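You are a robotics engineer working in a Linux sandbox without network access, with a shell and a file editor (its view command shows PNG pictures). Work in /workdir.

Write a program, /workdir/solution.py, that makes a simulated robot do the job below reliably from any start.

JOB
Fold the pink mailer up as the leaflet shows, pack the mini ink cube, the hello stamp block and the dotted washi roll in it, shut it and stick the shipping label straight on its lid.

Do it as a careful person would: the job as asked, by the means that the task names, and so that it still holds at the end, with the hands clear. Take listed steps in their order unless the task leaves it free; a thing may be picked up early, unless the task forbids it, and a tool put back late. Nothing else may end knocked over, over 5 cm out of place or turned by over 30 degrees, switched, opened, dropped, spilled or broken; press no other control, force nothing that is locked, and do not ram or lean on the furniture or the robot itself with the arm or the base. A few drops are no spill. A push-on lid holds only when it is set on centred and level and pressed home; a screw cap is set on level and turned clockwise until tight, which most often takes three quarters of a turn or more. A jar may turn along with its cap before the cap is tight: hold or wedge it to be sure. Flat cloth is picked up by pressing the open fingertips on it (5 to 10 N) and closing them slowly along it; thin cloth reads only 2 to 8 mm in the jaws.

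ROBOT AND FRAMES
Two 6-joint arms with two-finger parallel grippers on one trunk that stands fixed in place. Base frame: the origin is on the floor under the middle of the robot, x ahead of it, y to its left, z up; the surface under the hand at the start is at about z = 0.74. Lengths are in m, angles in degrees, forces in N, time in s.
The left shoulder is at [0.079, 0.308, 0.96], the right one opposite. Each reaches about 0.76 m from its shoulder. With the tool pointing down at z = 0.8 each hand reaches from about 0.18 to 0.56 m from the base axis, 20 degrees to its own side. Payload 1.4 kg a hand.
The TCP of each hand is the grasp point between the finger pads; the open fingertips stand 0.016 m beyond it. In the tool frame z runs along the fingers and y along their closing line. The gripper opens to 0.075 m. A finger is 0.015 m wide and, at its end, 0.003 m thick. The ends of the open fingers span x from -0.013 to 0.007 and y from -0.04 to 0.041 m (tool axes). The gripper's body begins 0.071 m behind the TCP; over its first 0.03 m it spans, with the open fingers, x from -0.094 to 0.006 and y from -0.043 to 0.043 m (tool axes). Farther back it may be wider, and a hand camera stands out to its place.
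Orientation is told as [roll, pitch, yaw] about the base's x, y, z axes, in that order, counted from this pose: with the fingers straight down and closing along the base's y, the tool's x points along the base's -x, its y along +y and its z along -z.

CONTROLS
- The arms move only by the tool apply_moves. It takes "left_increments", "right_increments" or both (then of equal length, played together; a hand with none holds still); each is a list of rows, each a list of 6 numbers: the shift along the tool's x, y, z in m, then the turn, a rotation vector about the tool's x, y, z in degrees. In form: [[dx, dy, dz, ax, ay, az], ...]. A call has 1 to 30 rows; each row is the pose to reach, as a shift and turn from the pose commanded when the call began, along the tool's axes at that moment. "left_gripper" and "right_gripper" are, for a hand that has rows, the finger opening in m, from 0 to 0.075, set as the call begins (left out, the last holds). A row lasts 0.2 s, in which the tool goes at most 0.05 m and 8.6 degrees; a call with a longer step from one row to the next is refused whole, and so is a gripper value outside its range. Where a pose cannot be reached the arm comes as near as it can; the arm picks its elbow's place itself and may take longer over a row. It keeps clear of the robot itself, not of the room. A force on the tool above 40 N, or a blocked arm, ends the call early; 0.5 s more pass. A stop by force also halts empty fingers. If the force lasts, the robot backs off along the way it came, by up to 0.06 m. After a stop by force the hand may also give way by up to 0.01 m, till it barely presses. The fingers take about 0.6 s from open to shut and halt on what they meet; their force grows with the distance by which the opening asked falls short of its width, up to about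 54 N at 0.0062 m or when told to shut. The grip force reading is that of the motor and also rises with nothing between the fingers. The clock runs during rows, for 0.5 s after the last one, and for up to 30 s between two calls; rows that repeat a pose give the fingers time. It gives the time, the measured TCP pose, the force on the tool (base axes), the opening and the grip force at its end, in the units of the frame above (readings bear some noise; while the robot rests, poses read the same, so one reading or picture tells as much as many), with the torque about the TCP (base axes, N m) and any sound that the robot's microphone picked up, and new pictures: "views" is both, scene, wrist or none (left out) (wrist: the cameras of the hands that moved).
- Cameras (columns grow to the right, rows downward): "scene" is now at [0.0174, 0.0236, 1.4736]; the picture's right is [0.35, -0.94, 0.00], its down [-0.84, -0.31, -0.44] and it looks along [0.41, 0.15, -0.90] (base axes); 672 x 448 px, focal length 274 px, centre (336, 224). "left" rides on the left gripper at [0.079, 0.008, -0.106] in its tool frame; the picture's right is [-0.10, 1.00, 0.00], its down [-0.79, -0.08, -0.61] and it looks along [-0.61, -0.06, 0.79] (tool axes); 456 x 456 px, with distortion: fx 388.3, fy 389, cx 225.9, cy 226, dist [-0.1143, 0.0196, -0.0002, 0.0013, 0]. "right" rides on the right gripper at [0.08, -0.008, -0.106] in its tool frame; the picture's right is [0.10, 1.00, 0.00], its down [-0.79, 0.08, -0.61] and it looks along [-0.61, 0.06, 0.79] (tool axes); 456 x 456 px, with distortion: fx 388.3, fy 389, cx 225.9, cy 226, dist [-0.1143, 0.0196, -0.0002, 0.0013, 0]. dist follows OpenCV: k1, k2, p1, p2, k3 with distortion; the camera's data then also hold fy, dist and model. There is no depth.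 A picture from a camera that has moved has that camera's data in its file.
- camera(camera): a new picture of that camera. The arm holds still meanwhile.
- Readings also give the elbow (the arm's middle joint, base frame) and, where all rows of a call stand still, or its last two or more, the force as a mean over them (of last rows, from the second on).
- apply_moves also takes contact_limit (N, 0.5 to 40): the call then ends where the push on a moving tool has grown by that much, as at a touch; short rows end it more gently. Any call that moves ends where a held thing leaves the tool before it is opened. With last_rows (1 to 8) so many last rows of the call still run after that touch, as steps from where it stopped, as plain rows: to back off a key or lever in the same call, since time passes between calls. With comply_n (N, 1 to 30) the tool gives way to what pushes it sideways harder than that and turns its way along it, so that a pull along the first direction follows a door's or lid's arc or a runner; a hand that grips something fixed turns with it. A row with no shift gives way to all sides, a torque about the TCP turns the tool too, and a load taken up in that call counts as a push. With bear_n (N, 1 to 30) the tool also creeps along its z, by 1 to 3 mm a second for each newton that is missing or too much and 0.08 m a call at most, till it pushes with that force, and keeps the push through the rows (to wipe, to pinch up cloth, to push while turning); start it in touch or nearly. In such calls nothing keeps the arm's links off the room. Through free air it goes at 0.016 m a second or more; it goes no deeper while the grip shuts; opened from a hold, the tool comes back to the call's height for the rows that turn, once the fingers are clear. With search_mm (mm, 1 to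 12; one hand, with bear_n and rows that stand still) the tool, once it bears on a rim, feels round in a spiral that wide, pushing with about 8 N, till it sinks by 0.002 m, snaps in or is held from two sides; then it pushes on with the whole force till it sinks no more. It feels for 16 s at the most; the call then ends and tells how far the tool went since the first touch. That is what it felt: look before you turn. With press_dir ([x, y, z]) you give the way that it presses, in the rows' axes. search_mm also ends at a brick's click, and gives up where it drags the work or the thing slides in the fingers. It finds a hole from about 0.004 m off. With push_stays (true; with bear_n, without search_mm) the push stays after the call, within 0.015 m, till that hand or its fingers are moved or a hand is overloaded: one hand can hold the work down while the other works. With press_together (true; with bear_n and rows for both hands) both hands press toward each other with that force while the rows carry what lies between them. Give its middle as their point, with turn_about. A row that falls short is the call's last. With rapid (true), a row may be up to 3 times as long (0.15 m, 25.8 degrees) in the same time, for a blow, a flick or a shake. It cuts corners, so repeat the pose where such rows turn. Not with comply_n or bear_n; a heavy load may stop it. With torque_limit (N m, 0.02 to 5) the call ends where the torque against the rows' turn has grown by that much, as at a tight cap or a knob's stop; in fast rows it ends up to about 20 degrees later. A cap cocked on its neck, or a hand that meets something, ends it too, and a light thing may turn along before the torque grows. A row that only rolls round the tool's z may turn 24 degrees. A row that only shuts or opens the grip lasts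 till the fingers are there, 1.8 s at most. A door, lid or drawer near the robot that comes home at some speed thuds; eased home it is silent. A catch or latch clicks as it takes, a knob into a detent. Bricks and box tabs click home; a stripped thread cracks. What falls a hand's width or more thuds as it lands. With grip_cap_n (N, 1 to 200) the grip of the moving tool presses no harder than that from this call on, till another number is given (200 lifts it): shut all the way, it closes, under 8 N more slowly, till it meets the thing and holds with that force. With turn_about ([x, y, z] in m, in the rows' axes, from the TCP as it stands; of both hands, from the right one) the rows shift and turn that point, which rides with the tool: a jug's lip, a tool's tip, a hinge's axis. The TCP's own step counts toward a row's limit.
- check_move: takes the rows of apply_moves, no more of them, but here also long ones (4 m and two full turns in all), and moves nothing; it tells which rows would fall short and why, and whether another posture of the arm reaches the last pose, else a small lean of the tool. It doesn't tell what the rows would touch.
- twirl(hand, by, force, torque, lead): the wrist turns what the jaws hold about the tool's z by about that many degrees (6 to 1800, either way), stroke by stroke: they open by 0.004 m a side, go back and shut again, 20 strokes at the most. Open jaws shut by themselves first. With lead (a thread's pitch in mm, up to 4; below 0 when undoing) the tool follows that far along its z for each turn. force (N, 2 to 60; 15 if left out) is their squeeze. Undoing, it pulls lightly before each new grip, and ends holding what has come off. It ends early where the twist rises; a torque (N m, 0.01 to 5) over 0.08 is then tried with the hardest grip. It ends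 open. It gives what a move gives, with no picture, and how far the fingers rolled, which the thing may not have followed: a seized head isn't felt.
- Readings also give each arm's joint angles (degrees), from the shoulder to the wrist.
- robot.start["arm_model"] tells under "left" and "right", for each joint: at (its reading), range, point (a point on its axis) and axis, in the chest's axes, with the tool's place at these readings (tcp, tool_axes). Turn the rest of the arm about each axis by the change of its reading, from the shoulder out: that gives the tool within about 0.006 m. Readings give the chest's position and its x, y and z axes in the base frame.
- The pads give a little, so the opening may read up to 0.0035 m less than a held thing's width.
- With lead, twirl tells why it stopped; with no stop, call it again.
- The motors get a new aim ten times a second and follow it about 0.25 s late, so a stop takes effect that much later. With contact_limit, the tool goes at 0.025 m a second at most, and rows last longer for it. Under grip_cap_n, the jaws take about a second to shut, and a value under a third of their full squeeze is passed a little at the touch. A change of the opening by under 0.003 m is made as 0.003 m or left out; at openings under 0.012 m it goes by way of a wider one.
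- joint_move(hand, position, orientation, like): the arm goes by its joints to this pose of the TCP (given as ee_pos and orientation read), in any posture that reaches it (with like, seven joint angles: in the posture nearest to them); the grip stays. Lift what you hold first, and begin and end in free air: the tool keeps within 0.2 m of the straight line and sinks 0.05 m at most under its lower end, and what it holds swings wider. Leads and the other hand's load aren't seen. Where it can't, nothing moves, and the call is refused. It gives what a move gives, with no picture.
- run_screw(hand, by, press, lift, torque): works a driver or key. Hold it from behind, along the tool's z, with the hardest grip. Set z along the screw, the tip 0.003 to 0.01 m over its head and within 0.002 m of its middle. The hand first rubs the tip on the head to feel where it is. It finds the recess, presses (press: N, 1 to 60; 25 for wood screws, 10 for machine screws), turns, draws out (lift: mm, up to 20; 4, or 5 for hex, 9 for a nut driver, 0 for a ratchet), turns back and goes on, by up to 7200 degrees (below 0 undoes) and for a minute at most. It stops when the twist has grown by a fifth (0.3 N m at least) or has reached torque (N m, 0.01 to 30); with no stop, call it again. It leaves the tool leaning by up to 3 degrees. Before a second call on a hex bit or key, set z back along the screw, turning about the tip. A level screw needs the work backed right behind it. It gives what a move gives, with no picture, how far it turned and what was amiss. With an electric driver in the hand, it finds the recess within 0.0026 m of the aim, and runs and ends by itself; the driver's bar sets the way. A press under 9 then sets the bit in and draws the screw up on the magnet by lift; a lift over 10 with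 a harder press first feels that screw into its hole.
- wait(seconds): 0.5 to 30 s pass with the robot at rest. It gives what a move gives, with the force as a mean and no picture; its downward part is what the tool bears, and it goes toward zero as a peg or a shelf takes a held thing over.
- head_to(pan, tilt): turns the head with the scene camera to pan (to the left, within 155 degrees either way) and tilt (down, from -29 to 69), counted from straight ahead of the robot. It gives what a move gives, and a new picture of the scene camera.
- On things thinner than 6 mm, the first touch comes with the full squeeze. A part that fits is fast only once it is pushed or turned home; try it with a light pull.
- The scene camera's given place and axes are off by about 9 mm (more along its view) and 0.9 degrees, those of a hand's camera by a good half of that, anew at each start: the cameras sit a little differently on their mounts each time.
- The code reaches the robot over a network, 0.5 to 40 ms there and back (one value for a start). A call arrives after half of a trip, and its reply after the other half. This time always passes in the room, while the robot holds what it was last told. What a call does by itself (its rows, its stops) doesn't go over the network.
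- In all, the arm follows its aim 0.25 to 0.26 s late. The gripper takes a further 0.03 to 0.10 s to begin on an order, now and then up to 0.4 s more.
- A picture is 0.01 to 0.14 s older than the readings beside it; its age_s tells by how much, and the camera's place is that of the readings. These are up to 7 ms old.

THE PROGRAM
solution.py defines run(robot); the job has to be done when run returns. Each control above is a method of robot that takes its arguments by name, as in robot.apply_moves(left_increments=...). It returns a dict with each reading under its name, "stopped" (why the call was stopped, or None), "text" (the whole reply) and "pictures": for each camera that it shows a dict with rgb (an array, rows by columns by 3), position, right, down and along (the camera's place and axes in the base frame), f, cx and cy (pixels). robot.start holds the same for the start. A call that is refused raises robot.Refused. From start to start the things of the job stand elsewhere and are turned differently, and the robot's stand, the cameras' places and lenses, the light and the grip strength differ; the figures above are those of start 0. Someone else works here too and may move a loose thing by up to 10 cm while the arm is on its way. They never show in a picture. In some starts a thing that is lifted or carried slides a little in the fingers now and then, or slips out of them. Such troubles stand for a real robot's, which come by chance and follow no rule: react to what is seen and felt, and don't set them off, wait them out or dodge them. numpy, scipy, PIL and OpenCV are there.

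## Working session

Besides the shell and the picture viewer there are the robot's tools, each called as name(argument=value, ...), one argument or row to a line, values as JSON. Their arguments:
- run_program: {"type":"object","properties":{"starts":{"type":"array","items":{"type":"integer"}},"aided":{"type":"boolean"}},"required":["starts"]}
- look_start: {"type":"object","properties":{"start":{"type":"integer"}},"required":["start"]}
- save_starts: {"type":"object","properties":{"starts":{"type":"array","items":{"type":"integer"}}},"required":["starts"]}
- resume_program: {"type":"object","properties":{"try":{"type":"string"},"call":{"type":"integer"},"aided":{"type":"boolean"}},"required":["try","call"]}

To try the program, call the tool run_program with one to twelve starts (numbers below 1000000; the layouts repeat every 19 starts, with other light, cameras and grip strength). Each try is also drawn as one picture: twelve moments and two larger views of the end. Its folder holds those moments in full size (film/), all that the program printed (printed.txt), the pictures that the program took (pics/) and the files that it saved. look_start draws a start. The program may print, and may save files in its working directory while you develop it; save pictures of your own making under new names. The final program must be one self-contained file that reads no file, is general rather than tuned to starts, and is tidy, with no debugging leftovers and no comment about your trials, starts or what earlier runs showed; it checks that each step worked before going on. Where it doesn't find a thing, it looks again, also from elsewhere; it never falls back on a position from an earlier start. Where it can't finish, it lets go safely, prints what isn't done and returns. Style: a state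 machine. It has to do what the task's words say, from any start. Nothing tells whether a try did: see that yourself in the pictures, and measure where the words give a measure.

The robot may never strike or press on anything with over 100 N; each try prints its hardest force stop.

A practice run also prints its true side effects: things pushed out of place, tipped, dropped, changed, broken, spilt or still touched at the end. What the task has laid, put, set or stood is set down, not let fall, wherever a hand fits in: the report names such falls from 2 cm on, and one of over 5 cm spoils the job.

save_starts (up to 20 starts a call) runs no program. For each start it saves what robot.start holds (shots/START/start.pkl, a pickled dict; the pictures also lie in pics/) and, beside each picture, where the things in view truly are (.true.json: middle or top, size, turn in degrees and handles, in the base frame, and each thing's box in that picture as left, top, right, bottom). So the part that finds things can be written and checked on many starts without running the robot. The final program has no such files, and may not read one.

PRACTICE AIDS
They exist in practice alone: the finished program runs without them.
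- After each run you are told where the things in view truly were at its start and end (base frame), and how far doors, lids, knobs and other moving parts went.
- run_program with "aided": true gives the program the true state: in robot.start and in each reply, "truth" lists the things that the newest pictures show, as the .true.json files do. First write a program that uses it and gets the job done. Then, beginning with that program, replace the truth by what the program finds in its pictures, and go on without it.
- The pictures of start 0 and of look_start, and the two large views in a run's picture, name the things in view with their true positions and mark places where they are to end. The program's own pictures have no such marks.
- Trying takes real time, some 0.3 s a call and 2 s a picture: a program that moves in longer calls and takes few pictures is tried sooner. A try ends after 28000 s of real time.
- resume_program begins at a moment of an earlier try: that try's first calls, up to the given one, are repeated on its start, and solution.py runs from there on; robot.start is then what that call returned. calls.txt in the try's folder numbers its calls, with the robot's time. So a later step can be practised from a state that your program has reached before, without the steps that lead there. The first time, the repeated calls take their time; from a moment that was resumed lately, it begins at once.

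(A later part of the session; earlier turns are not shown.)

View /workdir/tmp/m.png

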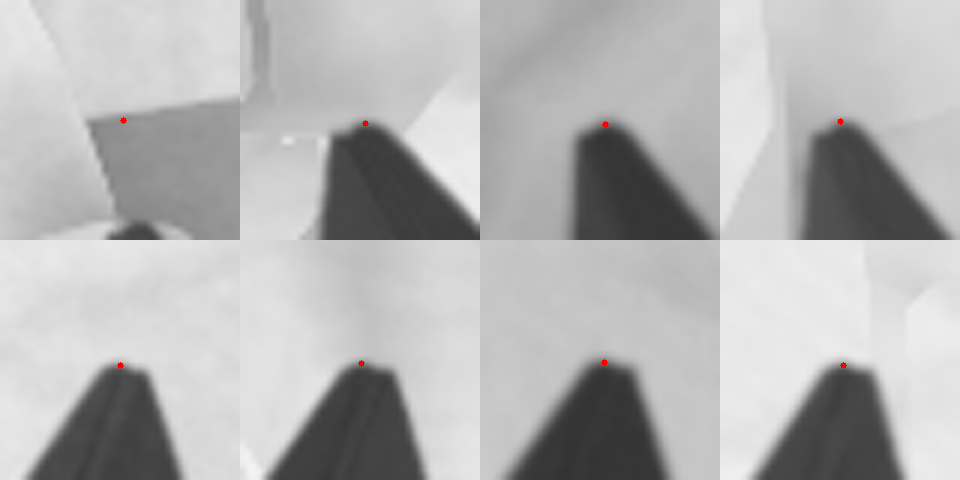

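```bash
cd /workdir && cp dev/lib.py dev/lib_old.py && dev/py dev/ft.py 116.211 481 purple
```

```text
spot [array([304.6, 416.4,  11.3])] True [300.6 420.   -4.6]
```

View /workdir/tmp/m.png

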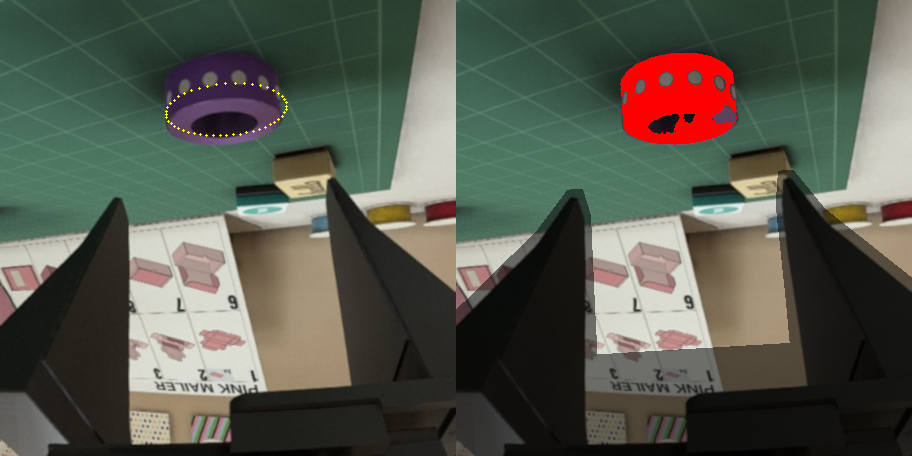

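```bash
cd /workdir && cat dev/cases.py dev/mv.py | head -40; grep -n "tinted\|MAT_COLOUR\|has_tint\|colours(" src/*.py | grep -v "^src/30"
```

```text
"""all saved find cases with truth: cases(tint) -> (tag, view, args, prior state, truth xyz, yaw, was found)"""
from mv import *
import glob,re,os
def cases(tint):
    for f in sorted(glob.glob(f'/workdir/runs/*/f[0-9]*{tint}.pkl')):
        d=os.path.dirname(f); n=int(os.path.basename(f)[1:5])
        L=[l for l in open(d+'/log.txt') if l.startswith(f'[{n}] find {tint}')]
        if not L: continue
        m=re.search(r'\(array\(\[(.*?)\]\), ([-\d.]+)',L[-1])
        if not m: continue
        D=pickle.load(open(f,'rb'))
        yield f"{d[-12:].split('/')[-1].replace('_start','.')}:{n}",unplain(D['view']),D['a'],D.get('self',{}),np.array([float(x) for x in m.group(1).split(',')]),float(m.group(2)),'NOT' not in L[-1]
"""mv.py RUN FROM TO [x,y,z] : a tool point's place per move"""
import sys,glob,pickle
from lib import *
def moves(d):
    f=open(d+'/moves.pkl','rb')
    while True:
        try: yield pickle.load(f)
        except EOFError: return
def rundir(r): r=str(r); return glob.glob('/workdir/runs/%03d_%s'%(int(r.split('.')[0]),'start'+r.split('.')[1] if '.' in r else '*'))[0]
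def tracker_at(d,n):
    fs=sorted(glob.glob(d+'/u*.pkl')); fs=[f for f in fs if int(f[-8:-4])<=n] or fs[:1]
    return unplain(pickle.load(open(fs[-1],'rb'))['post'])
if __name__=='__main__':
    d=rundir(sys.argv[1]); at=vec(*map(float,sys.argv[4].split(','))) if len(sys.argv)>4 else vec(0,0,0)
    for n,w,h,a,q,wf in moves(d):
        if int(sys.argv[2])<=n<=int(sys.argv[3]):
            a=unplain(a); tr=tracker_at(d,n); B=inverse(tr.box); tq=(a.goal+a.give()-q)/JOINT_GIVE
            P=true_chain(h,q-JOINT_FLEX*tq,tr.errors(h),a.heading[0]).pose; Gp=true_chain(h,a.goal,tr.errors(h)).pose
            print(n,w,h,place(B@P,at),place(B@Gp,at),'dq',(q-a.goal).round(2),'hd',a.heading,wf)
src/35_things.py:66:        tinted = view.read(view.tinted(self.tint) * (1 - hidden), points)
src/35_things.py:67:        near, wide = (cv2.GaussianBlur(tinted, (0, 0), self.half[1] / k, borderType=cv2.BORDER_CONSTANT) for k in (3, 1))
src/35_things.py:69:                         for image in (sum(map(view.tinted, self.ground)), 1.0))
src/35_things.py:86:        red, green, _ = cv2.split(np.sqrt(view.colours(0.8)))
src/40_tracker.py:107:        tinted = view.tinted(tint)
src/40_tracker.py:108:        return tinted - (1 - tinted) * (1 - self.robot_mask(view))
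src/40_tracker.py:134:            evidence, light = self.evidence(view), np.log(view.colours(1.0)[..., 1] + 10)
src/40_tracker.py:213:        images = [(view.colours(0.7)[..., 0], redness(view.colours(1.0)), view.tinted("pink")) for view in views]
src/55_hand.py:125:        hidden = view.read(cv2.blur(1 - view.tinted("green") - view.tinted("pink"), (45, 45)), spots)
src/60_job.py:688:        pink = redness(view.colours(0.8))
```

```bash
cd /workdir && dev/py - <<'E'
import sys; sys.path.insert(0,'dev')
from ed import *
sub('''MAT_COLOUR = np.float32([75, 112, 93])
''','''MAT_COLOUR = vec(0.67, 1, 0.825)
''')
sub('''    """One picture, its lens, and the robot's state when it was taken."""

''','''    """One picture, its lens, and the robot's state when it was taken."""
    cast = np.float32([1, 1, 1])

''')
redef('    def colours(','''    def balance(self, greens):
        """Tells the camera's colour cast from the sum of all the mat that it has shown. Returns the new sum."""
        greens = greens + self.rgb[self.tinted("green") > 0].sum(axis=0)
        self.cast = np.float32(greens / greens[1] / MAT_COLOUR)
        return greens

    def colours(self, blur):
        return cv2.GaussianBlur(self.rgb / self.cast, (0, 0), blur)
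''')
redef('    def tinted(','''    def tinted(self, name):
        """1 where the picture shows the named colour, else 0."""
        colours = self.colours(0.7)
        if name in TINTS:
            return np.float32(has_tint(colours, name))
        mat, value = has_tint(colours, "green"), colours.max(axis=2)
        value /= np.median(value[mat]) if mat.sum() > 1000 else 112
        richness = np.minimum(*(cv2.cvtColor(image, cv2.COLOR_RGB2HSV)[..., 1] for image in (colours, colours * self.cast)))
        return np.float32((richness < 0.12) & (value > 1.3) if name == "white" else (value < 1) & ~mat)
''')
sub('''        self.clicked = False

    # -- readings''','''        self.greens = dict.fromkeys((*HANDS, "scene"), MAT_COLOUR)
        self.clicked = False

    # -- readings''')
sub('''        self.tracker.aim(view)
        return view

    def joints_for''','''        self.greens[name] = view.balance(self.greens[name])
        self.tracker.aim(view)
        return view

    def joints_for''')
sub('''        level = (np.percentile(patch[:60], 8) + np.percentile(patch[100:], 60)) / 2
        _, labels = cv2.connectedComponents((patch < level).astype(np.uint8))
        if not labels[0].any():
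            return None
        finger = labels == np.bincount(labels[0][labels[0] > 0]).argmax()
''','''        dark, light = np.percentile(patch[:60], 8), np.percentile(patch[100:], 60)
        _, labels = cv2.connectedComponents(np.uint8(patch < 0.7 * dark + 0.3 * light))
        if not labels[0].any():
            return None
        core = np.uint8(labels == np.bincount(labels[0][labels[0] > 0]).argmax())
        finger = cv2.dilate(core, np.ones((21, 21))) & (patch < (dark + light) / 2)
''')
sub('''        pixel, shown = norm(spot - view.pose[:3, 3]) / view.focal[0], 1.0 - hidden

        def contrast(plans, width):
            inner, outer = (spread_out(self.outline(sign * width, spot[2]), plans) for sign in (-1, 1))
            steps = [view.read(image, inner) - view.read(image, outer) for image in (red, green)]
            return np.tanh(np.hypot(*steps) / 5) * view.read(shown, inner) * view.read(shown, outer)

        plan, reach, twist = vec(*spot[:2], yaw), self.radius * 0.6, self.symmetry / 2
        for shift, angle in ((2.0, 5.0), (0.6, 1.5), (0.2, 0.4)):
            plan = best_plan(lambda plans: contrast(plans, max(shift, pixel)).sum(axis=1), plan, reach, shift, twist, angle)
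            reach, twist = shift, angle
        edges = contrast(plan[None], 1.5 * max(1.0, pixel))
        return edges.mean() * ((edges > 0.2).mean() > 0.6), plan
''','''        eye, tinted, shown = view.pose[:3, 3], view.tinted(self.tint), 1.0 - hidden
        pixel = norm(spot - eye) / view.focal[0]

        def contrast(plans, width):
            """The step in light across the outline, and where it faces away from the camera, that in tint."""
            inner, outer = (spread_out(self.outline(sign * width, spot[2]), plans) for sign in (-1, 1))
            *light, tint = (view.read(image, inner) - view.read(image, outer) for image in (red, green, tinted))
            far = ((outer - inner) * (inner - eye)).sum(axis=-1) > 0
            return np.array([np.tanh(np.hypot(*light) / 5), 0.5 * far * tint]) * view.read(shown, inner) * view.read(shown, outer)

        plan, reach, twist = vec(*spot[:2], yaw), self.radius * 0.6, self.symmetry / 2
        for shift, angle in ((2.0, 5.0), (0.6, 1.5), (0.2, 0.4)):
            plan = best_plan(lambda plans: contrast(plans, max(shift, pixel)).sum(axis=(0, 2)), plan, reach, shift, twist, angle)
            reach, twist = shift, angle
        edges = contrast(plan[None], 1.5 * max(1.0, pixel))
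        return edges.mean() * ((edges[0] > 0.2).mean() > 0.6), plan
''')
E
dev/py dev/build.py lib; cat > dev/tips.py <<'E'
import sys,glob; sys.path.insert(0,'dev')
from lib import *
import lib_old as O
D=[];C=[]
for d in sorted(glob.glob('runs/09[27]_*')+glob.glob('runs/10[05]_*')+glob.glob('runs/11[5-9]_*')):
    us=sorted(glob.glob(d+'/u00[0-6]*.pkl'))[:3]
    if len(us)<3: continue
    tr=unplain(pickle.load(open(us[0],'rb'))['post'])
    for u in us[1:]:
        vs=unplain(pickle.load(open(u,'rb'))['views'])
        if len(vs)<6: continue
        for v in vs: tr.aim(v)
        a=O.find_fingertips(vs); g=MAT_COLOUR
        for v in vs: g=v.balance(g)
        b=find_fingertips(vs); C.append(v.cast)
        if a is None or b is None or np.abs(a-b).max()>.8: print(u,None if a is None else a.ravel(),None if b is None else b.ravel())
        else: D.append((b-a).ravel())
np.set_printoptions(precision=3); print(len(D),np.mean(D,0),np.std(D,0),np.mean(C,0),np.min(C,0),np.max(C,0))
E
dev/py dev/tips.py
cat > dev/fev.py <<'E'
"""fev.py [tints] : finder over all saved cases, new against dev/lib_old"""
from cases import *
import builtins,functools; P=builtins.print
import lib_old as O
class Fk: tracker=None
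@functools.cache
def offs(d):
    out=[]
    for l in open(rundir(d)+'/log.txt'):
        m=re.match(r'\[(\d+)\] look \w+ box \[(.*?)\] T([-\d]+),([-\d]+)',l)
        if m: out.append((int(m[1]),np.array(m[2].split()[:2],float)-vec(float(m[3]),float(m[4]))))
    return out
for tint in sys.argv[1:] or ('teal','tan','purple','white'):
    n=0; miss=[]; bad=[]; seen=set(); E=[]
    for tag,v,a,pre,t,yaw,ok in cases(tint):
        key=(tag.split('.')[1].split(':')[0],v.name,tuple(t//8),tuple(v.pose[:3,3]//20),a[2:])
        if int(tag[:3])<85 or len(a)<2 or key in seen or t[2]>(20 if tint!='white' else 90) or tint=='white' and t[2]<70: continue
        seen.add(key); d,c=tag.split(':'); of=offs(d)
        if not of or int(c)<45: continue
        off=min(of,key=lambda o:abs(o[0]-int(c)))[1]; vo=O.unplain(plain(v)); v.balance(MAT_COLOUR); res=[]
        for M,w in((O,vo),(sys.modules['lib'],v)):
            R=M.Room(Fk); th=[x for x in (R.label,*R.items) if x.tint==tint][0]; th.pose=pre.get('pose')
            res.append((norm(th.pose[:2,3]-t[:2]-off),0 if th.symmetry<60 or tint=='white' else abs(wrap((plan_of(th.pose)[2]-yaw)*360/th.symmetry))*th.symmetry/360) if th.find(w,*a) else (np.nan,np.nan))
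        vis=v.read(1.0-a[0],place(lying(*t[:2],yaw),th.outline(0,th.height))).mean()>.9; n+=vis; res=np.array(res); E.append(res.ravel())
        if res[1,0]>7 or res[1,1]>6: bad.append(tag+v.name[0]+'(%.0f>%.0f)'%tuple(res[:,0]))
        if vis and np.isnan(res[1,0]): miss.append(tag+v.name[0]+('*' if res[0,0]>0 else ''))
    E=np.array(E); P(tint,n,'miss',len(miss),*miss[:8],'\n BAD old',(E[:,0]>7).sum(),'new',len(bad),*bad[:9],np.nanmean(E,0).round(2).tolist(),flush=True)
E
(timeout 560 dev/py dev/fev.py teal tan > tmp/a.txt 2>&1 &) ; timeout 500 dev/py dev/fev.py purple white; sleep 20; cat tmp/a.txt
```

```text
runs/116_start212/u0028.pkl [325.1 168.5 116.6 204.4] [325.5 183.8 116.6 204.4]
runs/116_start212/u0049.pkl [324.8 194.2 134.1 171.9] [324.8 194.2 129.6 175.8]
82 [-0.006  0.001 -0.005  0.006] [0.055 0.06  0.055 0.044] [1.   1.   0.99] [0.806 1.    0.898] [1.077 1.    1.095]
purple 206 miss 3 097.167:511s* 100.187:444s* 116.216:556s* 
 BAD old 54 new 12 088.133:420l(7>7) 088.136:504l(8>8) 088.145:437l(6>7) 092.137:437l(10>10) 097.159:524l(7>8) 100.152:392l(7>8) 100.160:444l(8>9) 100.187:417l(7>8) 115.206:425l(8>9) [4.58, 0.0, 2.62, 0.0]
white 64 miss 0 
 BAD old 1 new 1 097.170:680r(8>7) [2.3, 0.0, 2.1, 0.0]
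teal 207 miss 0 
 BAD old 2 new 4 088.133:449s(7>7) 092.137:465l(7>7) 092.140:613s(2>9) 105.191:366s(7>9) [2.28, 0.53, 2.35, 0.51]
```

```bash
cd /workdir && cat tmp/a.txt | tail -2; cat > dev/ft.py <<'E'
# ft.py tint RUN:CALL ... : how a thing is fitted
from mv import *
t=sys.argv[1]; out=[]
class Fk: tracker=None
for a in sys.argv[2:]:
    r,c=a.split(':'); d=rundir(r); D=pickle.load(open(f'{d}/f{int(c):04d}{t}.pkl','rb')); v=unplain(D['view']); hid,mat=D['a'][:2]
    if 'cast' not in v.__dict__: v.balance(MAT_COLOUR)
    R=Room(Fk); th=[x for x in (R.label,*R.items) if x.tint==t][0]; th.pose=D['self']['pose']; print(a,th.find(v,*D['a']),th.pose is not None and plan_of(th.pose))
    im=v.rgb[...,::-1].copy(); a=im.copy(); a[hid>0]//=2; a[v.tinted(t)>0]=(0,0,255)
    px=v.project(place(th.pose,th.outline(0,th.height))); s=int(np.ptp(px,axis=0).max()*1.8); o=(px.mean(0)-s/2).astype(int); k=220/s
    M=np.float32([[k,0,-k*o[0]],[0,k,-k*o[1]]]); im,a=(cv2.warpAffine(x,M,(220,220),flags=cv2.INTER_CUBIC) for x in (im,a))
    for p in (px-o)*k: cv2.circle(im,tuple(p.round().astype(int).tolist()),1,(0,255,255),-1)
    out.append(np.vstack([im,a]))
cv2.imwrite('/workdir/tmp/m.png',np.hstack(out))
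E
dev/py dev/ft.py purple 92.137:437 115.206:425 100.160:444 116.211:481 116.216:556 97.167:511
```

```text
teal 207 miss 0 
 BAD old 2 new 4 088.133:449s(7>7) 092.137:465l(7>7) 092.140:613s(2>9) 105.191:366s(7>9) [2.28, 0.53, 2.35, 0.51]
92.137:437 True [511.7 373.1  -1.1]
115.206:425 True [513.1 288.4 -17.3]
100.160:444 True [507.9 234.6  -9.2]
116.211:481 True [309.1 416.2  -9.2]
116.216:556 False [374.5  36.3  -9.9]
97.167:511 False [379.3 -51.3  -3.5]
```

View /workdir/tmp/m.png

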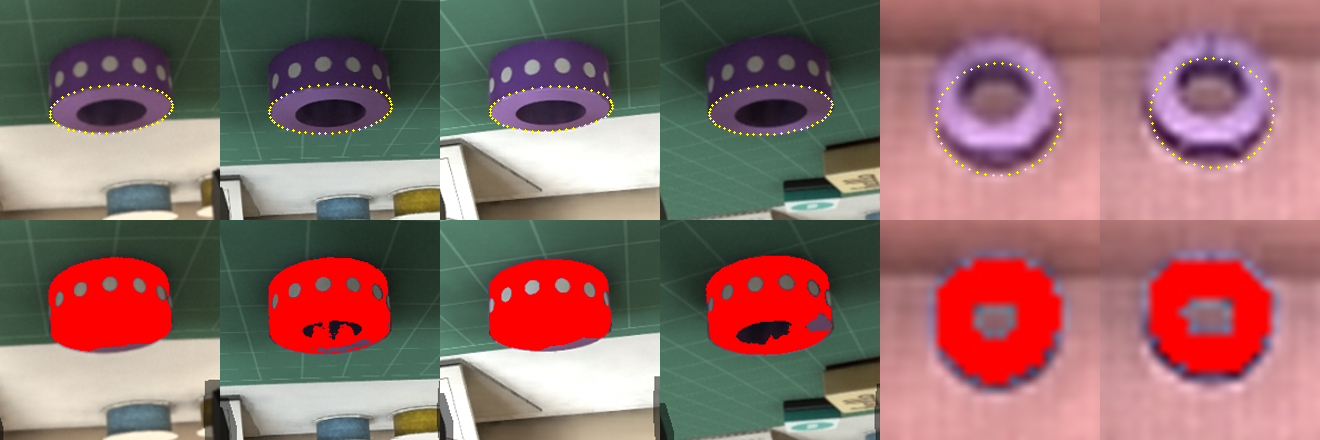

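```bash
cd /workdir && cat tmp/a.txt | tail -2; cat > dev/berth.py <<'E'
import sys,glob,re; sys.path.insert(0,'dev')
from lib import *
for d in sorted(sum((glob.glob(f'runs/{a}_*') for a in sys.argv[1:]),[])):
    T=None; last={}; S={}; W={}
    for l in open(d+'/log.txt'):
        if re.match(r'== \d+ wing',l): break
        m=re.search(r'\] T([-\d]+),([-\d]+),([-\d]+)',l)
        if m: T=lying(*map(float,m.groups()))
        m=re.match(r'\[\d+\] find (\w+) (\w) (?:\[(.*?)\]|NOT FOUND) \(array\(\[(.*?)\]\), ([-\d.]+), (\d+)',l)
        if m and m[1]!='white':
            p=np.array(m[4].split(','),float); last[m[1]]=place(inverse(T),p),m[6]
            if m[3] and norm(last[m[1]][0])>90: (S if m[2]=='s' else W)[m[1]]=np.array(m[3].split()[:2],float)-p[:2]
    else: continue
    print(d[5:8],d[-3:],*[f"{k[:3]}{(last[k][0][:2]-b).round().astype(int)}"+('' if last[k][1]=='0' else 't'+last[k][1])+f"w-s{(W[k]-S[k])[0]:3.0f}" for k,b in(('purple',(23,6)),('teal',(-20,28)),('tan',(-15,-33)))])
E
dev/py dev/berth.py 092 100 115 116
```

```text
teal 207 miss 0 
 BAD old 2 new 4 088.133:449s(7>7) 092.137:465l(7>7) 092.140:613s(2>9) 105.191:366s(7>9) [2.28, 0.53, 2.35, 0.51]
092 137 pur[5 2]w-s -5 tea[1 1]w-s -4 tan[0 2]w-s -4
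092 140 pur[ 6 -1]w-s -3 tea[7 3]w-s  1 tan[-2  1]w-s -1
092 146 pur[3 3]w-s -4 tea[-1  2]w-s  0 tan[11  1]w-s -1
100 152 pur[5 2]w-s -5 tea[1 3]w-s -1 tan[2 1]w-s -2
100 160 pur[6 4]w-s -4 tea[5 0]t24w-s -2 tan[0 0]w-s -2
100 164 pur[3 0]w-s -5 tea[-1  2]w-s -2 tan[-1  3]w-s  0
100 187 pur[ 6 -1]w-s -5 tea[-1 -2]w-s -2 tan[-1  1]w-s  1
115 200 pur[2 0]w-s -1 tea[ 0 -1]w-s -1 tan[ 0 -2]w-s  0
115 201 pur[2 0]w-s -2 tea[3 0]t25w-s -0 tan[1 4]w-s -1
115 202 pur[ 6 -1]w-s -3 tea[1 0]w-s -2 tan[1 2]w-s -0
115 203 pur[2 1]w-s -4 tea[-1  0]w-s -1 tan[-3  1]w-s -2
115 204 pur[3 0]w-s -2 tea[1 1]w-s -1 tan[1 3]w-s -0
115 205 pur[4 1]w-s -4 tea[1 3]w-s -1 tan[1 2]w-s -2
115 206 pur[6 0]w-s -5 tea[3 0]w-s -3 tan[2 0]w-s  1
115 207 pur[2 2]w-s -3 tea[0 1]w-s -1 tan[-1  3]w-s -1
116 208 pur[ 3 -1]w-s -2 tea[5 0]t25w-s -2 tan[-6  2]w-s  1
116 209 pur[2 4]w-s -3 tea[0 1]w-s -2 tan[0 2]w-s -2
116 210 pur[4 1]w-s -5 tea[3 0]w-s -1 tan[3 3]w-s  2
116 214 pur[4 2]w-s -4 tea[1 1]w-s -2 tan[2 0]w-s -3
116 216 pur[3 3]w-s -4 tea[2 2]w-s -1 tan[1 2]w-s -2
116 217 pur[4 1]w-s -4 tea[4 2]w-s -2 tan[1 1]w-s -2
116 218 pur[4 1]w-s -2 tea[1 3]w-s -2 tan[2 1]w-s  2
```

```bash
cd /workdir && cat tmp/a.txt | tail -2; dev/py - <<'E'
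import glob,json,collections
S=collections.defaultdict(set)
for f in glob.glob('shots/*/*/*scene*.true.json')+glob.glob('shots/*/*scene*.true.json'):
    d=json.load(open(f)); d=d if isinstance(d,list) else d.get('things',d)
    for t in d:
        if any(k in t['name'] for k in('cube','stamp','washi')): S[t['name']].add(tuple(t['size']))
print(dict(S))
E
grep -n "^CARD\|^HALF\|TUCKED" src/20_mailer.py src/10_geometry.py; W=250 G=" look " dev/lg 116.213 345 480 | sed -E 's/front=.*(rfe=)/\1/' | cut -c1-150;  W=250 G=" look " dev/lg 116.218 367 440 | sed -E 's/front=.*(rfe=)/\1/' | cut -c1-150
```

```text
teal 207 miss 0 
 BAD old 2 new 4 088.133:449s(7>7) 092.137:465l(7>7) 092.140:613s(2>9) 105.191:366s(7>9) [2.28, 0.53, 2.35, 0.51]
{'mini ink cube': {(0.042, 0.042, 0.018)}, 'hello stamp block': {(0.052, 0.034, 0.019)}, 'dotted washi roll': {(0.042, 0.04, 0.017)}}
src/20_mailer.py:4:CARD = 2.7
src/20_mailer.py:5:HALF_DEPTH, HALF_WIDTH, WALL = 51.5, 83.2, 53.1
src/20_mailer.py:9:TUCKED = 62.0  # the least angle at which an ear counts as folded in
[350] look ls box [358.6 104.    1.2] T368,106,1 agr 0.87 51/281 rfe=2~2 rbe=-2~2 rw=1~2
[359] look rs box [355.8 104.5   1.2] T365,106,1 agr 0.94 26/260 rfe=2~2 rbe=-2~2(-10)
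[370] look lrs box [354.8 104.2   1.4] T364,106,1 agr 0.98 34/62/285 rfe=2~2 rbe=92~3(92)
[375] look rs box [354.9 104.2   0.8] T364,106,1 agr 0.95 68/196 rfe=2~2(1) rbe=92~4
[386] look lrs box [354.3 103.7   1.4] T364,106,1 agr 0.93 33/117/217 rfe=56~3(91) rbe=91~5
[396] look ls box [354.7 104.    0.9] T364,106,1 agr 0.95 30/251 rfe=56~4(91) rbe=88~3
[406] look rs box [351.9 103.    0.8] T362,106,0 agr 0.99 132/224 rfe=56~5(91) rbe=88~4
[417] look lrs box [352.1 103.1   0.8] T362,106,0 agr 0.94 33/115/212 rfe=58~3(97) rbe=88~5 rw=1
[427] look ls box [352.3 103.3   0.5] T362,106,0 agr 0.98 30/252 rfe=59~3(97) rbe=87~3 rw=1
[437] look rs box [350.6 103.2   1. ] T361,106,1 agr 0.97 129/223 rfe=59~4(97) rbe=87~4(92) rw=1
[448] look lrs box [350.7 103.3   1. ] T361,106,1 agr 0.92 32/116/217 rfe=54~3(99) rbe=87~5 rw=1
[458] look ls box [351.4 103.3   0.9] T361,106,1 agr 0.95 30/253 rfe=55~3(99) rbe=86~3 rw=1
[468] look rs box [351.2 103.3   1.3] T361,106,1 agr 0.98 133/225 rfe=55~4(99) rbe=86~4(92) rw=1
[479] look lrs box [351.  103.2   1.4] T361,106,1 agr 0.93 36/114/216 rfe=54~3(101) rbe=86~5 rw=1
[372] look ls box [356.   10.4  -1.9] T357,8,-2 agr 0.91 78/323 rfe=-1 rbe=-7 rw=2~2(1)
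[381] look rs box [355.6  11.   -1.5] T355,8,-2 agr 0.91 38/275 rfe=-2 rbe=-10(-6) rw=2(1)
[392] look lrs box [355.5  10.8  -1.5] T355,8,-2 agr 0.96 32/73/300 rfe=-2 rbe=94~3(93) rw=1(1)
[396] look rs box [355.3  10.7  -1.8] T355,8,-2 agr 0.95 83/231 rfe=-2(1) rbe=94~4 rw=1
[407] look lrs box [355.1  10.7  -1.6] T355,8,-2 agr 0.93 35/140/228 rfe=58~3(93) rbe=94~5(93) rw=1
[417] look ls box [354.7  10.2  -1.4] T355,8,-2 agr 0.98 43/293 rfe=59~4(93) rbe=88~3 rw=1
[427] look rs box [354.4   9.8  -1.4] T355,8,-2 agr 0.97 135/241 rfe=59~5(93) rbe=88~4(93) rw=1(1)
[438] look lrs box [355.4   9.9  -1.7] T355,8,-2 agr 0.94 40/140/225 rfe=94~3(96) rbe=88~4(93) rw=1
```

```bash
cd /workdir && dev/py dev/mont.py 3 0.85 runs/116_start213/o0386l.jpg runs/116_start213/o0386r.jpg runs/116_start213/o0386s.jpg && cat dev/fa.py
```

```text
(388, 1164, 3)
"""fa.py RUN CALL crease guess"""
import sys,pickle,time
from mv import *
for spec in sys.argv[1:]:
    r,n,c,g=spec.split(':'); d=pickle.load(open(rundir(r)+'/u%04d.pkl'%int(n),'rb')); tr=unplain(d['tr']); V=unplain(d['views']); c=[x for x in CREASES if abbr(x)==c][0]
    for v in V: tr.aim(v)
    tr.expect(c,float(g),6); t=time.time(); tr.find_angle(V,c); a=tr.angles[c]; t=time.time()-t; tr.update(V)
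    print(spec,'found',a,'then %.0f'%tr.angles[c],'%.1fs'%t, (100*tr.dbg[::3]).astype(int) if hasattr(tr,'dbg') else '')
```

View /workdir/tmp/m.png

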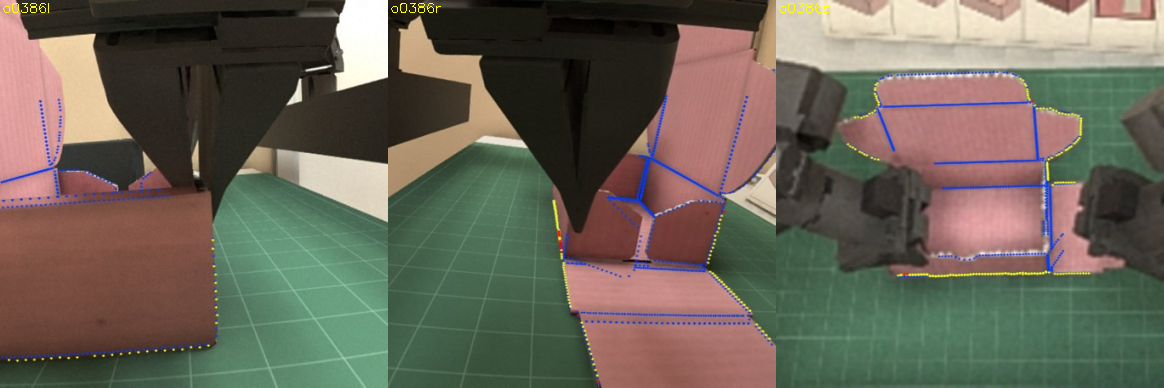

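```bash
cd /workdir && sed -i 's/    for v in V: tr.aim(v)/    for v in V: tr.aim(v); "cast" in v.__dict__ or v.balance(MAT_COLOUR)/' dev/fa.py && dev/py dev/fa.py 116.213:386:rfe:92 116.213:417:rfe:92 116.218:407:rfe:92; cat tmp/a.txt | tail -2; W=200 dev/lg 116.210 558 625 | V=travel grep -v "travel" | sed -E 's/ front=.*(lid=[^ ]* flap=[^ ]*).*/ \1/' | cut -c1-150
```

```text
116.213:386:rfe:92 found 52.0 then 52 0.3s 
116.213:417:rfe:92 found 94.0 then 94 0.3s 
116.218:407:rfe:92 found 84.0 then 84 0.3s 
teal 207 miss 0 
 BAD old 2 new 4 088.133:449s(7>7) 092.137:465l(7>7) 092.140:613s(2>9) 105.191:366s(7>9) [2.28, 0.53, 2.35, 0.51]
[558] look lrs box [357.7   8.6  -0.5] T359,3,0 agr 0.84 37/37/286 lid=-2(-1) flap=54~3(44)
== 558 make_elbow_room left f0 t=822.2
== 558 shut left f0 t=822.2
[559] let_go r[-52 -40 39] e[1.5 -0.5 1.7] F[0 1 -2] g2.7/30 W3/1 :T359,3,0 z1 t0 tan:346,-27,13,176 purple:386,10,12,131
[560] let_go r[-52 -40 39] e[1.5 -0.5 1.7] F[0 1 -2] g29.7/0 W4/2 :T359,3,0 tan:346,-27,12,176 purple:386,10,11,131
[561] let_go r[-52 -40 82] e[0.8 -1.3 0.4] F[-0 1 -1] g29.7/0 W3/3 
[567] look rs box [358.4   8.3  -0.2] T359,3,0 agr 0.87 106/389 lid=-2(-1) flap=54~4(44)
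[568] press_on r[10 -80 63] e[-0.1 -0.6 -1.2] F[-0 -0 0] g0.0/45 W3/2 
[571] press_on r[9 -80 56] e[-0.8 -0.6 -0.2] F[0 0 -2] g0.0/45 W2/5 rfe:90
[572] press_on r[9 -79 56] e[-0.6 0.4 -0.7] F[0 2 -17] g0.0/45 W3/21 
[576] look ls box [358.1   8.4  -1.4] T359,3,0 agr 0.89 96/331 lid=-1(-1) flap=55~5(44)
[577] steer_lid l[54 -6 204] e[0.5 -0.4 -0.9] F[-0 0 0] g44.5/0 W6/18 rbe:90
[581] steer_lid l[20 -6 159] e[0.9 -1.1 1.7] F[1 -0 -3] g44.5/0 W5/19 front:89 back:91 lid:10 flap:89
[582] steer_lid l[19 -6 149] e[3.7 -0.5 1.8] F[0 0 -3] g44.5/0 W4/20 lid:12 flap:104
[583] steer_lid l[2 -6 135] e[0.4 -0.8 2 ] F[1 -0 -4] g41.2/0 W4/19 lid:23 flap:107
[584] steer_lid l[-15 -5 116] e[-3.9 -0.1 -2.4] F[2 0 -4] g35.3/0 W4/19 front:90 back:93 lid:36 flap:109
[585] steer_lid l[-19 -5 105] e[0.9 0.1 0.5] F[3 0 -4] g35.5/0 W4/19 lid:42 flap:114
[586] steer_lid l[-20 -5 95] e[4.9 0.2 2.3] F[2 1 -2] g35.5/1 W5/20 back:92 lid:48 flap:119 teal:341,32,12,89
[587] steer_lid l[-23 -5 88] e[4.4 0.1 5.4] F[3 -1 -5] g35.6/2 W5/20 lid:54
[588] steer_lid l[-25 -5 83] e[2.3 0.2 1 ] F[2 0 -3] g35.6/2 W3/19 lid:58 flap:116
[589] steer_lid l[-32 -5 64] e[-0.6 0.7 -1.5] F[3 0 -3] g35.6/3 W6/20 back:91 lid:74 flap:107
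[590] steer_lid l[-36 -4 65] e[-5.1 1.1 -4.8] F[-0 1 -1] g35.3/0 W4/21 lid:79 flap:98
[591] press_lid l[-39 -1 62] e[-0 4.5 -5.7] F[-1 1 -0] g52.4/0 W7/21 lid:80 :T359,4,0
[592] press_lid l[-40 0 48] e[1.8 5.7 -4.1] F[-1 0 -5] g52.4/1 W8/19 front:89 back:92 lid:92 flap:88
[593] press_lid l[-40 0 47] e[1.1 5.4 -4.6] F[-1 0 -12] g52.6/1 W15/20 
[595] press_lid l[-41 0 47] e[0.1 5.7 -4.3] F[-1 0 2] g52.4/0 W2/19 back:91
[596] press_lid l[-42 -4 91] e[-0.5 1.2 -0.6] F[-0 -0 -0] g52.4/0 W3/21 lo:90
[601] look lrs box [357.5   9.5  -0.5] T359,4,0 agr 0.85 173/69/351 lid=36~2(92) flap=89~3(88)
!! shut: the lid does not stay shut
== 601 shut left f1 t=876.7
[602] back_off l[3 224 121] e[-0.5 0.5 -2.3] F[-0 0 1] g75.1/0 W1/20 
[603] let_go r[11 -80 56] e[-0.8 0.1 -0.3] F[0 -0 0] g0.0/45 W2/5 
[604] let_go r[10 -81 76] e[-1.5 -0.5 -0.7] F[0 0 0] g0.0/45 W2/4 
[605] back_off r[9 -81 76] e[-0.6 0 0 ] F[-0 0 -0] g0.0/45 W2/1 
[606] back_off r[10 -106 115] e[-0.8 -0.6 -1.6] F[-0 0 0] g0.0/45 W1/2 
[611] look lrs box [357.8   8.6  -0.3] T359,4,0 agr 0.95 222/132/373 lid=91~2(92) flap=89~3(88)
[615] look rs box [357.9   9.2  -0.6] T359,4,0 agr 0.93 135/345 lid=92~4(92) flap=89~4(88)
[616] press_on r[9 -79 64] e[-1.2 -0.4 -0.4] F[0 -0 0] g0.0/45 W3/1 
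[620] press_on r[9 -79 57] e[-1.3 0.1 0.3] F[0 0 -2] g0.0/45 W3/4 
[621] press_on r[9 -77 55] e[-1.2 1.7 -1 ] F[0 1 -16] g0.0/45 W3/20 rt:92 ri:87
[624] look ls box [357.9   9.6  -0.1] T359,4,0 agr 0.87 59/176 lid=92~5(92) flap=89~5(88)
[625] press_lid l[-49 8 54] e[-9.9 13.1 -14.2] F[-0 0 1] g50.9/0 W3/19 
```

```bash
cd /workdir && dev/py dev/fa.py 116.210:601:lid:91; cat dev/at.py; grep -h "robot's body" runs/*/log.txt | wc -l; grep -l "robot's body" runs/*/log.txt | tr '\n' ' '; cat > dev/body.py <<'E'
"""clearance of the read pose to the base plate: at refusals, and least otherwise"""
from mv import *
import re
base=skin([lattice(*BASE_PLATE)],5); lo,hi=np.array(BASE_PLATE).T
def parts(h,q,gap=50):
    ch=Chain(h,q); out=[]
    for l in arm_lumps(h,ch,gap)[:-3]:
        if l[:,0].min()>215: out.append(60); continue
        p=skin([l],6); out.append(norm(p-np.clip(p,lo,hi)).min())
    return np.array(out),ch
for d in sorted(sum((glob.glob(f'runs/{a}_*') for a in sys.argv[1:]),[])):
    try: ref={int(x) for x in re.findall(r"call (\d+) .*robot's body",open(d+'/log.txt').read())}; M=list(moves(d))
    except Exception: continue
    best=None
    for n,w,h,a,q,wf in M:
        ch=Chain(h,q)
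        if n not in ref and clearance(h,ch,50,base[::9])>25: continue
        c,ch=parts(h,q); row=(round(c.min(),1),int(c.argmin()),n,w,h[0],ch.pose[:3,3].round(),(ch.pose@CAMERA_MOUNT[h])[:3,3].round(),ch.pose[:3,2].round(1))
        if n in ref: print(d[5:],'REF',*row)
        elif best is None or row[0]<best[0]: best=row
    if best and best[0]<9: print(d[5:],'ok ',*best)
E
dev/py dev/body.py '09?' '10?' '11?' | cut -c1-140 | tail -32
```

```text
116.210:601:lid:91 found 90.0 then 91 0.1s 
"""job_at(RUN,CALL): an offline Job restored from a checkpoint"""
import lib; from lib import *; from mv import *
_p=lib._print; import dry; lib._print=_p
def job_at(run,n):
    d=rundir(run); _,ck=pickle.load(open(d+f'/c{n:04d}.pkl','rb')); F=dry.Fake()
    for m in moves(d):
        if m[0]<=n: F.q[m[2]]=m[4]
    F.start=dry.reply_for(F.q,F.g); job=Job(F); load_job(job,ck); return job
29
runs/039_start1/log.txt runs/054_start1/log.txt runs/071_start1/log.txt runs/088_start135/log.txt runs/088_start142/log.txt runs/089_start135/log.txt runs/097_start167/log.txt runs/102_start162/log.txt runs/103_start162/log.txt runs/105_start186/log.txt runs/116_start211/log.txt 092_start137 ok  0.0 8 754 give_up/back_off r [279.  88.  20.] [195.  42. 131.] [ 0.6 -0.3 -0.8]
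097_start163 ok  7.3 8 714 leave_label r [270.  12.  63.] [187. -48. 169.] [ 0.6 -0.2 -0.8]
097_start167 REF 38.7 10 44 vantage/travel r [ 231. -246.   85.] [ 149. -296.  197.] [ 0.   0.5 -0.9]
102_start162 ok  6.3 10 240 lift_front/lift_front_wall r [ 258. -156.   34.] [ 175. -158.  156.] [ 0.  0. -1.]
103_start162 REF 13.5 6 538 pick/travel r [ 220. -427.   58.] [ 194. -330.  166.] [ 0.  -0.2 -1. ]
103_start162 REF 13.5 6 540 put_aside/pick r [ 220. -428.   58.] [ 194. -330.  165.] [-0.  -0.2 -1. ]
103_start162 REF 13.5 6 548 pick/travel r [ 220. -427.   58.] [ 193. -331.  167.] [-0.  -0.2 -1. ]
103_start162 REF 13.2 6 550 put_aside/pick r [ 219. -427.   58.] [ 193. -330.  166.] [-0.  -0.2 -1. ]
103_start162 REF 13.0 6 558 pick/travel r [ 219. -427.   59.] [ 193. -330.  167.] [-0.  -0.2 -1. ]
103_start162 REF 13.5 6 560 put_aside/pick r [ 220. -427.   59.] [ 194. -329.  167.] [-0.  -0.2 -1. ]
103_start162 REF 12.3 6 568 pick/travel r [ 219. -428.   59.] [ 192. -331.  167.] [-0.  -0.2 -1. ]
105_start186 REF 47.1 10 43 vantage/travel r [ 230. -247.   94.] [ 148. -297.  205.] [ 0.   0.5 -0.9]
105_start192 ok  7.1 8 673 leave_label r [269.  73.  64.] [193. -10. 159.] [ 0.6  0.  -0.8]
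115_start200 ok  3.9 6 725 take_label/settle r [   5. -479.   77.] [ -40. -383.  179.] [ 0.7 -0.2 -0.7]
116_start209 ok  7.9 8 689 leave_label r [267.  92.  66.] [188.  15. 163.] [ 0.6 -0.  -0.8]
116_start211 REF 12.6 10 500 pack/pick l [336. 414.  35.] [194. 407.  66.] [ 0.7  0.  -0.7]
116_start211 REF 12.3 10 504 give_up/back_off l [336. 413.  34.] [194. 406.  65.] [ 0.7  0.  -0.7]
```

```bash
cd /workdir && grep -ho "row [0-9]*: [^;]*; short" runs/*/log.txt | sed -E 's/row [0-9]+: //; s/[-0-9.]+/N/g' | sort | uniq -c; dev/py - <<'E'
import sys; sys.path.insert(0,'dev')
from ed import *
redef('def shortfall(','''def shortfall(reply):
    """Why a move fell well short, if it did."""
    for reason, length, angle in re.findall(r"([^:;(]*);? short by ([\\d.]+) m and ([\\d.]+) degrees", reply["text"]):
        if float(length) > 0.008 or float(angle) > 6:
            return reason.strip() or "out of reach"
    return None
''')
sub('''        self.fixed, self.parked = None, {}
''','''        self.fixed, self.parked = None, {}
        self.shyness = 0  # extra distance from the robot's base
''')
sub('''        self.fixed = skin(lumps + [lattice(*BASE_PLATE)], 16)
''','''        self.fixed = skin(lumps + [lattice(*BASE_PLATE + self.shyness * vec(-1, 1))], 16)
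''')
sub('''    def other_arm(self, hand):''','''    def keep_from_base(self, shyness):
        if shyness != self.shyness and self.mat is not None:
            self.shyness = shyness
            self.furnish()

    def other_arm(self, hand):''')
sub('15, (23, 6), 45)','15, (26, 3), 45)')
sub('180, (-15, -33), 28)','180, (-16, -33), 28)')
redef('def way_into_box(','''def way_into_box(box, hand, item):
    """The hand's poses that bring a held item from beside the mailer, past its lid, to just above its place in it."""
    x, y, _ = item.berth[:3, 3]
    high = min(x - 3, 17)
    stops = [(max(high, -8), 175 * SIDE[hand], 28), (high, 125 * SIDE[hand], 70), (high, y, 70), (x - 4, y, 26), (x - 3, y, 14),
             (x, y, CARD + 4)]
    return [box @ frame(stop) @ item.grasp(0, item.lean) for stop in stops]
''')
sub('TRIES, VISITS = 4, 16','TRIES, VISITS = 6, 24')
redef('    def angle(self, crease):\n        return self.tracker.angles[crease]','''    def varied(self, *choices):
        """The choice for this try."""
        return choices[self.failures % len(choices)]

    def crease(self, name):
        """Creases that exist twice are meant on the worker's side."""
        name = name.replace("_", " ")
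        return name if name in CREASES else f"{self.worker.name} {name}"

    def angle(self, name):
        return self.tracker.angles[self.crease(name)]
''')
redef('    def measure(','''    def measure(self, **bent):
        """Looks at the creases just worked, given with their likely angles."""
        self.room.look(bent={self.crease(name): angle for name, angle in bent.items()})

    def confirm(self, least, **bent):
        """Makes sure that the last of these creases stays bent. If it seems not to, it is also looked at from afar."""
        *_, name = bent
        self.measure(**bent)
        if self.angle(name) < least:
            self.worker.stand_by()
            self.measure(**bent)
        require(self.angle(name) >= least, f"the {self.crease(name)} fold does not hold")
''')
sub('pan=(0, -25, 25)[self.failures % 3]','pan=self.varied(0, -25, 25)')
sub('(4.7, 4, 5.5, 3.5)[self.failures]','self.varied(4.7, 4, 5.5, 3.5)')
sub('''        self.measure(back=33)
        require(self.angle("back") >= 22, "the back wall does not stay up")
''','''        self.confirm(22, back=33)
''')
redef('    def stand_ear(','''    def stand_ear(self):
        hold_floor(self.helper)
        if self.angle("front ear") < 12:
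            pry_front_ear(self.worker, self.varied(5, 6, 4.5, 7))
            self.confirm(12, front_ear=30)
        stand_front_ear(self.worker)
        self.confirm(68, front_ear=88)
        return "lift_front"
''')
sub('''def stand_front_ear(hand):
''','''def stand_front_ear(hand):
    if apart(hand.here(), at_flat_ear(30, 62))[0] > 8:
        hand.approach(at_flat_ear(30, 62))
''')
sub('''        self.measure(front=38)
        require(self.angle("front") > 24, "the front wall does not stay up")
''','''        self.confirm(24, front=38)
''')
sub('''        harder = self.failures if self.angle("back") > 60 else 0
''','''        harder = min(self.failures, 3) if self.angle("back") > 60 else 0
''')
sub('''        self.measure(back=88)
        require(self.angle("back") > 80 - self.failures, "the back wall does not stand")
''','''        self.confirm(80 - self.failures, back=88)
''')
sub('''        self.measure(back=75, back_ear=92)
        require(self.worker.angle("back ear") >= TUCKED, "a back ear does not stay in")
''','''        self.confirm(TUCKED, back=75, back_ear=92)
''')
sub('''(5, 6, 4.5, 7)[self.failures])
            self.measure(top=28)
            require(hand.angle("top") >= 12, "the side flap did not come off the mat")
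''','''self.varied(5, 6, 4.5, 7))
            self.confirm(12, top=28)
''')
sub('''        self.measure(outer=hand.angle("outer"))
        require(hand.angle("outer") > 80, "the side wall did not lock")
''','''        self.confirm(80, outer=hand.angle("outer"))
''')
redef('    def other_ears(','''    def other_ears(self):
        hold_front_wall(self.helper)
        if self.angle("back ear") < TUCKED:
            tuck_back_ear(self.worker, self.varied(147, 150, 153))
            self.confirm(TUCKED, back_ear=92)
        if self.angle("front ear") < TUCKED:
            tuck_front_ear(self.worker, self.varied(154, 157, 160))
            self.confirm(TUCKED, front_ear=92)
        return "side_wall"
''')
sub('''        self.measure(wing=91)
        require(self.worker.angle("wing") > 78, "a wing does not stay folded")
''','''        self.confirm(78, wing=91)
''')
sub('''        self.measure(flap=45)
        require(self.angle("flap") > 30, "the tuck flap does not stay folded")
''','''        self.confirm(30, flap=45)
''')
sub('(1, 2, 2.6, 1.6)[self.failures]','self.varied(1, 2, 2.6, 1.6, 2.2, 2.8)')
redef('    def recover(','''    def recover(self):
        """Frees the hands. A front wall that nothing else holds up yet is kept for the next try."""
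        if self.room.load:
            put_back(self.room)
        if self.state not in ("lay_label", "leave_label"):
            self.worker.back_off()
        if self.state in ("raise_lid", "stand_back"):
            self.worker.stand_by()
            self.measure(back=self.angle("back"))
        if self.state == "side_wall" and self.helper.holds == "pinch":
            pinch_wall(self.helper)
        else:
            self.helper.back_off()
''')
sub('''            self.state, self.failures = getattr(self, self.state)(), 0
        except self.mishaps as trouble:
            print(f"{self.state}: {trouble}")
''','''            self.state, self.failures = getattr(self, self.state)(), 0
            self.room.keep_from_base(0)
        except self.mishaps as trouble:
            print(f"{self.state}: {trouble}")
            self.room.keep_from_base(self.room.shyness + 7 * ("robot's body" in str(trouble)))
''')
E
dev/py dev/build.py lib && (timeout 500 dev/py dev/dry.py 1 2>&1 | tail -5 | cut -c1-200); cat tmp/a.txt | tail -2
```

```text
     11 the arm can't take that pose from this posture; short
     13 the arm would meet the other arm; short
     28 the arm would meet the robot's body; short
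1 teal[592 305 90 ] | raise_lid/pry_lid l-CMDhh 2, side_wall/click_side_wall r-hh 4, pack/park> l-hh 3 22s
teal 207 miss 0 
 BAD old 2 new 4 088.133:449s(7>7) 092.137:465l(7>7) 092.140:613s(2>9) 105.191:366s(7>9) [2.28, 0.53, 2.35, 0.51]Traceback (most recent call last):
  File "<stdin>", line 34, in <module>
  File "/workdir/dev/ed.py", line 9, in redef
    L=s.split('\n'); i=[k for k,l in enumerate(L) if l.startswith(head)][0]; ind=len(head)-len(head.lstrip()); j=i+1
                       ~~~~~~~~~~~~~~~~~~~~~~~~~~~~~~~~~~~~~~~~~~~~~~~~~^^^
IndexError: list index out of range
```

```bash
cd /workdir && dev/py - <<'E'
import sys; sys.path.insert(0,'dev')
from ed import *
sub('    def angle(self, crease):\n        return self.tracker.angles[crease]\n','''    def varied(self, *choices):
        """The choice for this try."""
        return choices[self.failures % len(choices)]

    def crease(self, name):
        """Creases that exist twice are meant on the worker's side."""
        name = name.replace("_", " ")
        return name if name in CREASES else f"{self.worker.name} {name}"

    def angle(self, name):
        return self.tracker.angles[self.crease(name)]
''')
redef('    def measure(','''    def measure(self, **bent):
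        """Looks at the creases just worked, given with their likely angles."""
        self.room.look(bent={self.crease(name): angle for name, angle in bent.items()})

    def confirm(self, least, **bent):
        """Makes sure that the last of these creases stays bent. If it seems not to, it is also looked at from afar."""
        *_, name = bent
        self.measure(**bent)
        if self.angle(name) < least:
            self.worker.stand_by()
            self.measure(**bent)
        require(self.angle(name) >= least, f"the {self.crease(name)} fold does not hold")
''')
sub('pan=(0, -25, 25)[self.failures % 3]','pan=self.varied(0, -25, 25)')
sub('(4.7, 4, 5.5, 3.5)[self.failures]','self.varied(4.7, 4, 5.5, 3.5)')
sub('''        self.measure(back=33)
        require(self.angle("back") >= 22, "the back wall does not stay up")
''','''        self.confirm(22, back=33)
''')
redef('    def stand_ear(','''    def stand_ear(self):
        hold_floor(self.helper)
        if self.angle("front ear") < 12:
            pry_front_ear(self.worker, self.varied(5, 6, 4.5, 7))
            self.confirm(12, front_ear=30)
        stand_front_ear(self.worker)
        self.confirm(68, front_ear=88)
        return "lift_front"
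''')
sub('''def stand_front_ear(hand):
''','''def stand_front_ear(hand):
    if apart(hand.here(), at_flat_ear(30, 62))[0] > 8:
        hand.approach(at_flat_ear(30, 62))
''')
sub('''        self.measure(front=38)
        require(self.angle("front") > 24, "the front wall does not stay up")
''','''        self.confirm(24, front=38)
''')
sub('''        harder = self.failures if self.angle("back") > 60 else 0
''','''        harder = min(self.failures, 3) if self.angle("back") > 60 else 0
''')
sub('''        self.measure(back=88)
        require(self.angle("back") > 80 - self.failures, "the back wall does not stand")
''','''        self.confirm(80 - self.failures, back=88)
''')
sub('''        self.measure(back=75, back_ear=92)
        require(self.worker.angle("back ear") >= TUCKED, "a back ear does not stay in")
''','''        self.confirm(TUCKED, back=75, back_ear=92)
''')
sub('''(5, 6, 4.5, 7)[self.failures])
            self.measure(top=28)
            require(hand.angle("top") >= 12, "the side flap did not come off the mat")
''','''self.varied(5, 6, 4.5, 7))
            self.confirm(12, top=28)
''')
sub('''        self.measure(outer=hand.angle("outer"))
        require(hand.angle("outer") > 80, "the side wall did not lock")
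''','''        self.confirm(80, outer=hand.angle("outer"))
''')
redef('    def other_ears(','''    def other_ears(self):
        hold_front_wall(self.helper)
        if self.angle("back ear") < TUCKED:
            tuck_back_ear(self.worker, self.varied(147, 150, 153))
            self.confirm(TUCKED, back_ear=92)
        if self.angle("front ear") < TUCKED:
            tuck_front_ear(self.worker, self.varied(154, 157, 160))
            self.confirm(TUCKED, front_ear=92)
        return "side_wall"
''')
sub('''        self.measure(wing=91)
        require(self.worker.angle("wing") > 78, "a wing does not stay folded")
''','''        self.confirm(78, wing=91)
''')
sub('''        self.measure(flap=45)
        require(self.angle("flap") > 30, "the tuck flap does not stay folded")
''','''        self.confirm(30, flap=45)
''')
sub('(1, 2, 2.6, 1.6)[self.failures]','self.varied(1, 2, 2.6, 1.6, 2.2, 2.8)')
redef('    def recover(','''    def recover(self):
        """Frees the hands. A front wall that nothing else holds up yet is kept for the next try."""
        if self.room.load:
            put_back(self.room)
        if self.state not in ("lay_label", "leave_label"):
            self.worker.back_off()
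        if self.state in ("raise_lid", "stand_back"):
            self.worker.stand_by()
            self.measure(back=self.angle("back"))
        if self.state == "side_wall" and self.helper.holds == "pinch":
            pinch_wall(self.helper)
        else:
            self.helper.back_off()
''')
sub('''            self.state, self.failures = getattr(self, self.state)(), 0
        except self.mishaps as trouble:
            print(f"{self.state}: {trouble}")
''','''            self.state, self.failures = getattr(self, self.state)(), 0
            self.room.keep_from_base(0)
        except self.mishaps as trouble:
            print(f"{self.state}: {trouble}")
            self.room.keep_from_base(self.room.shyness + 7 * ("robot's body" in str(trouble)))
''')
E
dev/py dev/build.py lib && (timeout 560 dev/py dev/fev.py tan > tmp/a.txt 2>&1 &) ; (timeout 500 dev/py dev/dry.py 1 4 2>&1 | tail -5 | cut -c1-200); for a in "209 410 440" "210 53 75" "217 465 490"; do set -- $a; W=150 G="left the tool\|carry\|!!" dev/lg 116.$1 $2 $3 | grep -B2 -A1 "left the tool" | cut -c1-130; done
```

```text
1 teal[592 305 90 ] | raise_lid/pry_lid l-CMDhh 2, side_wall/click_side_wall r-hh 4, pack/park> l-hh 3 33s
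4 tan[400 379 0 ] drag[342 100 0 ] drag[354 100 0 ] | side_wall/click_side_wall r-CMDhh -10, pack/park> l-room 3 37s
```

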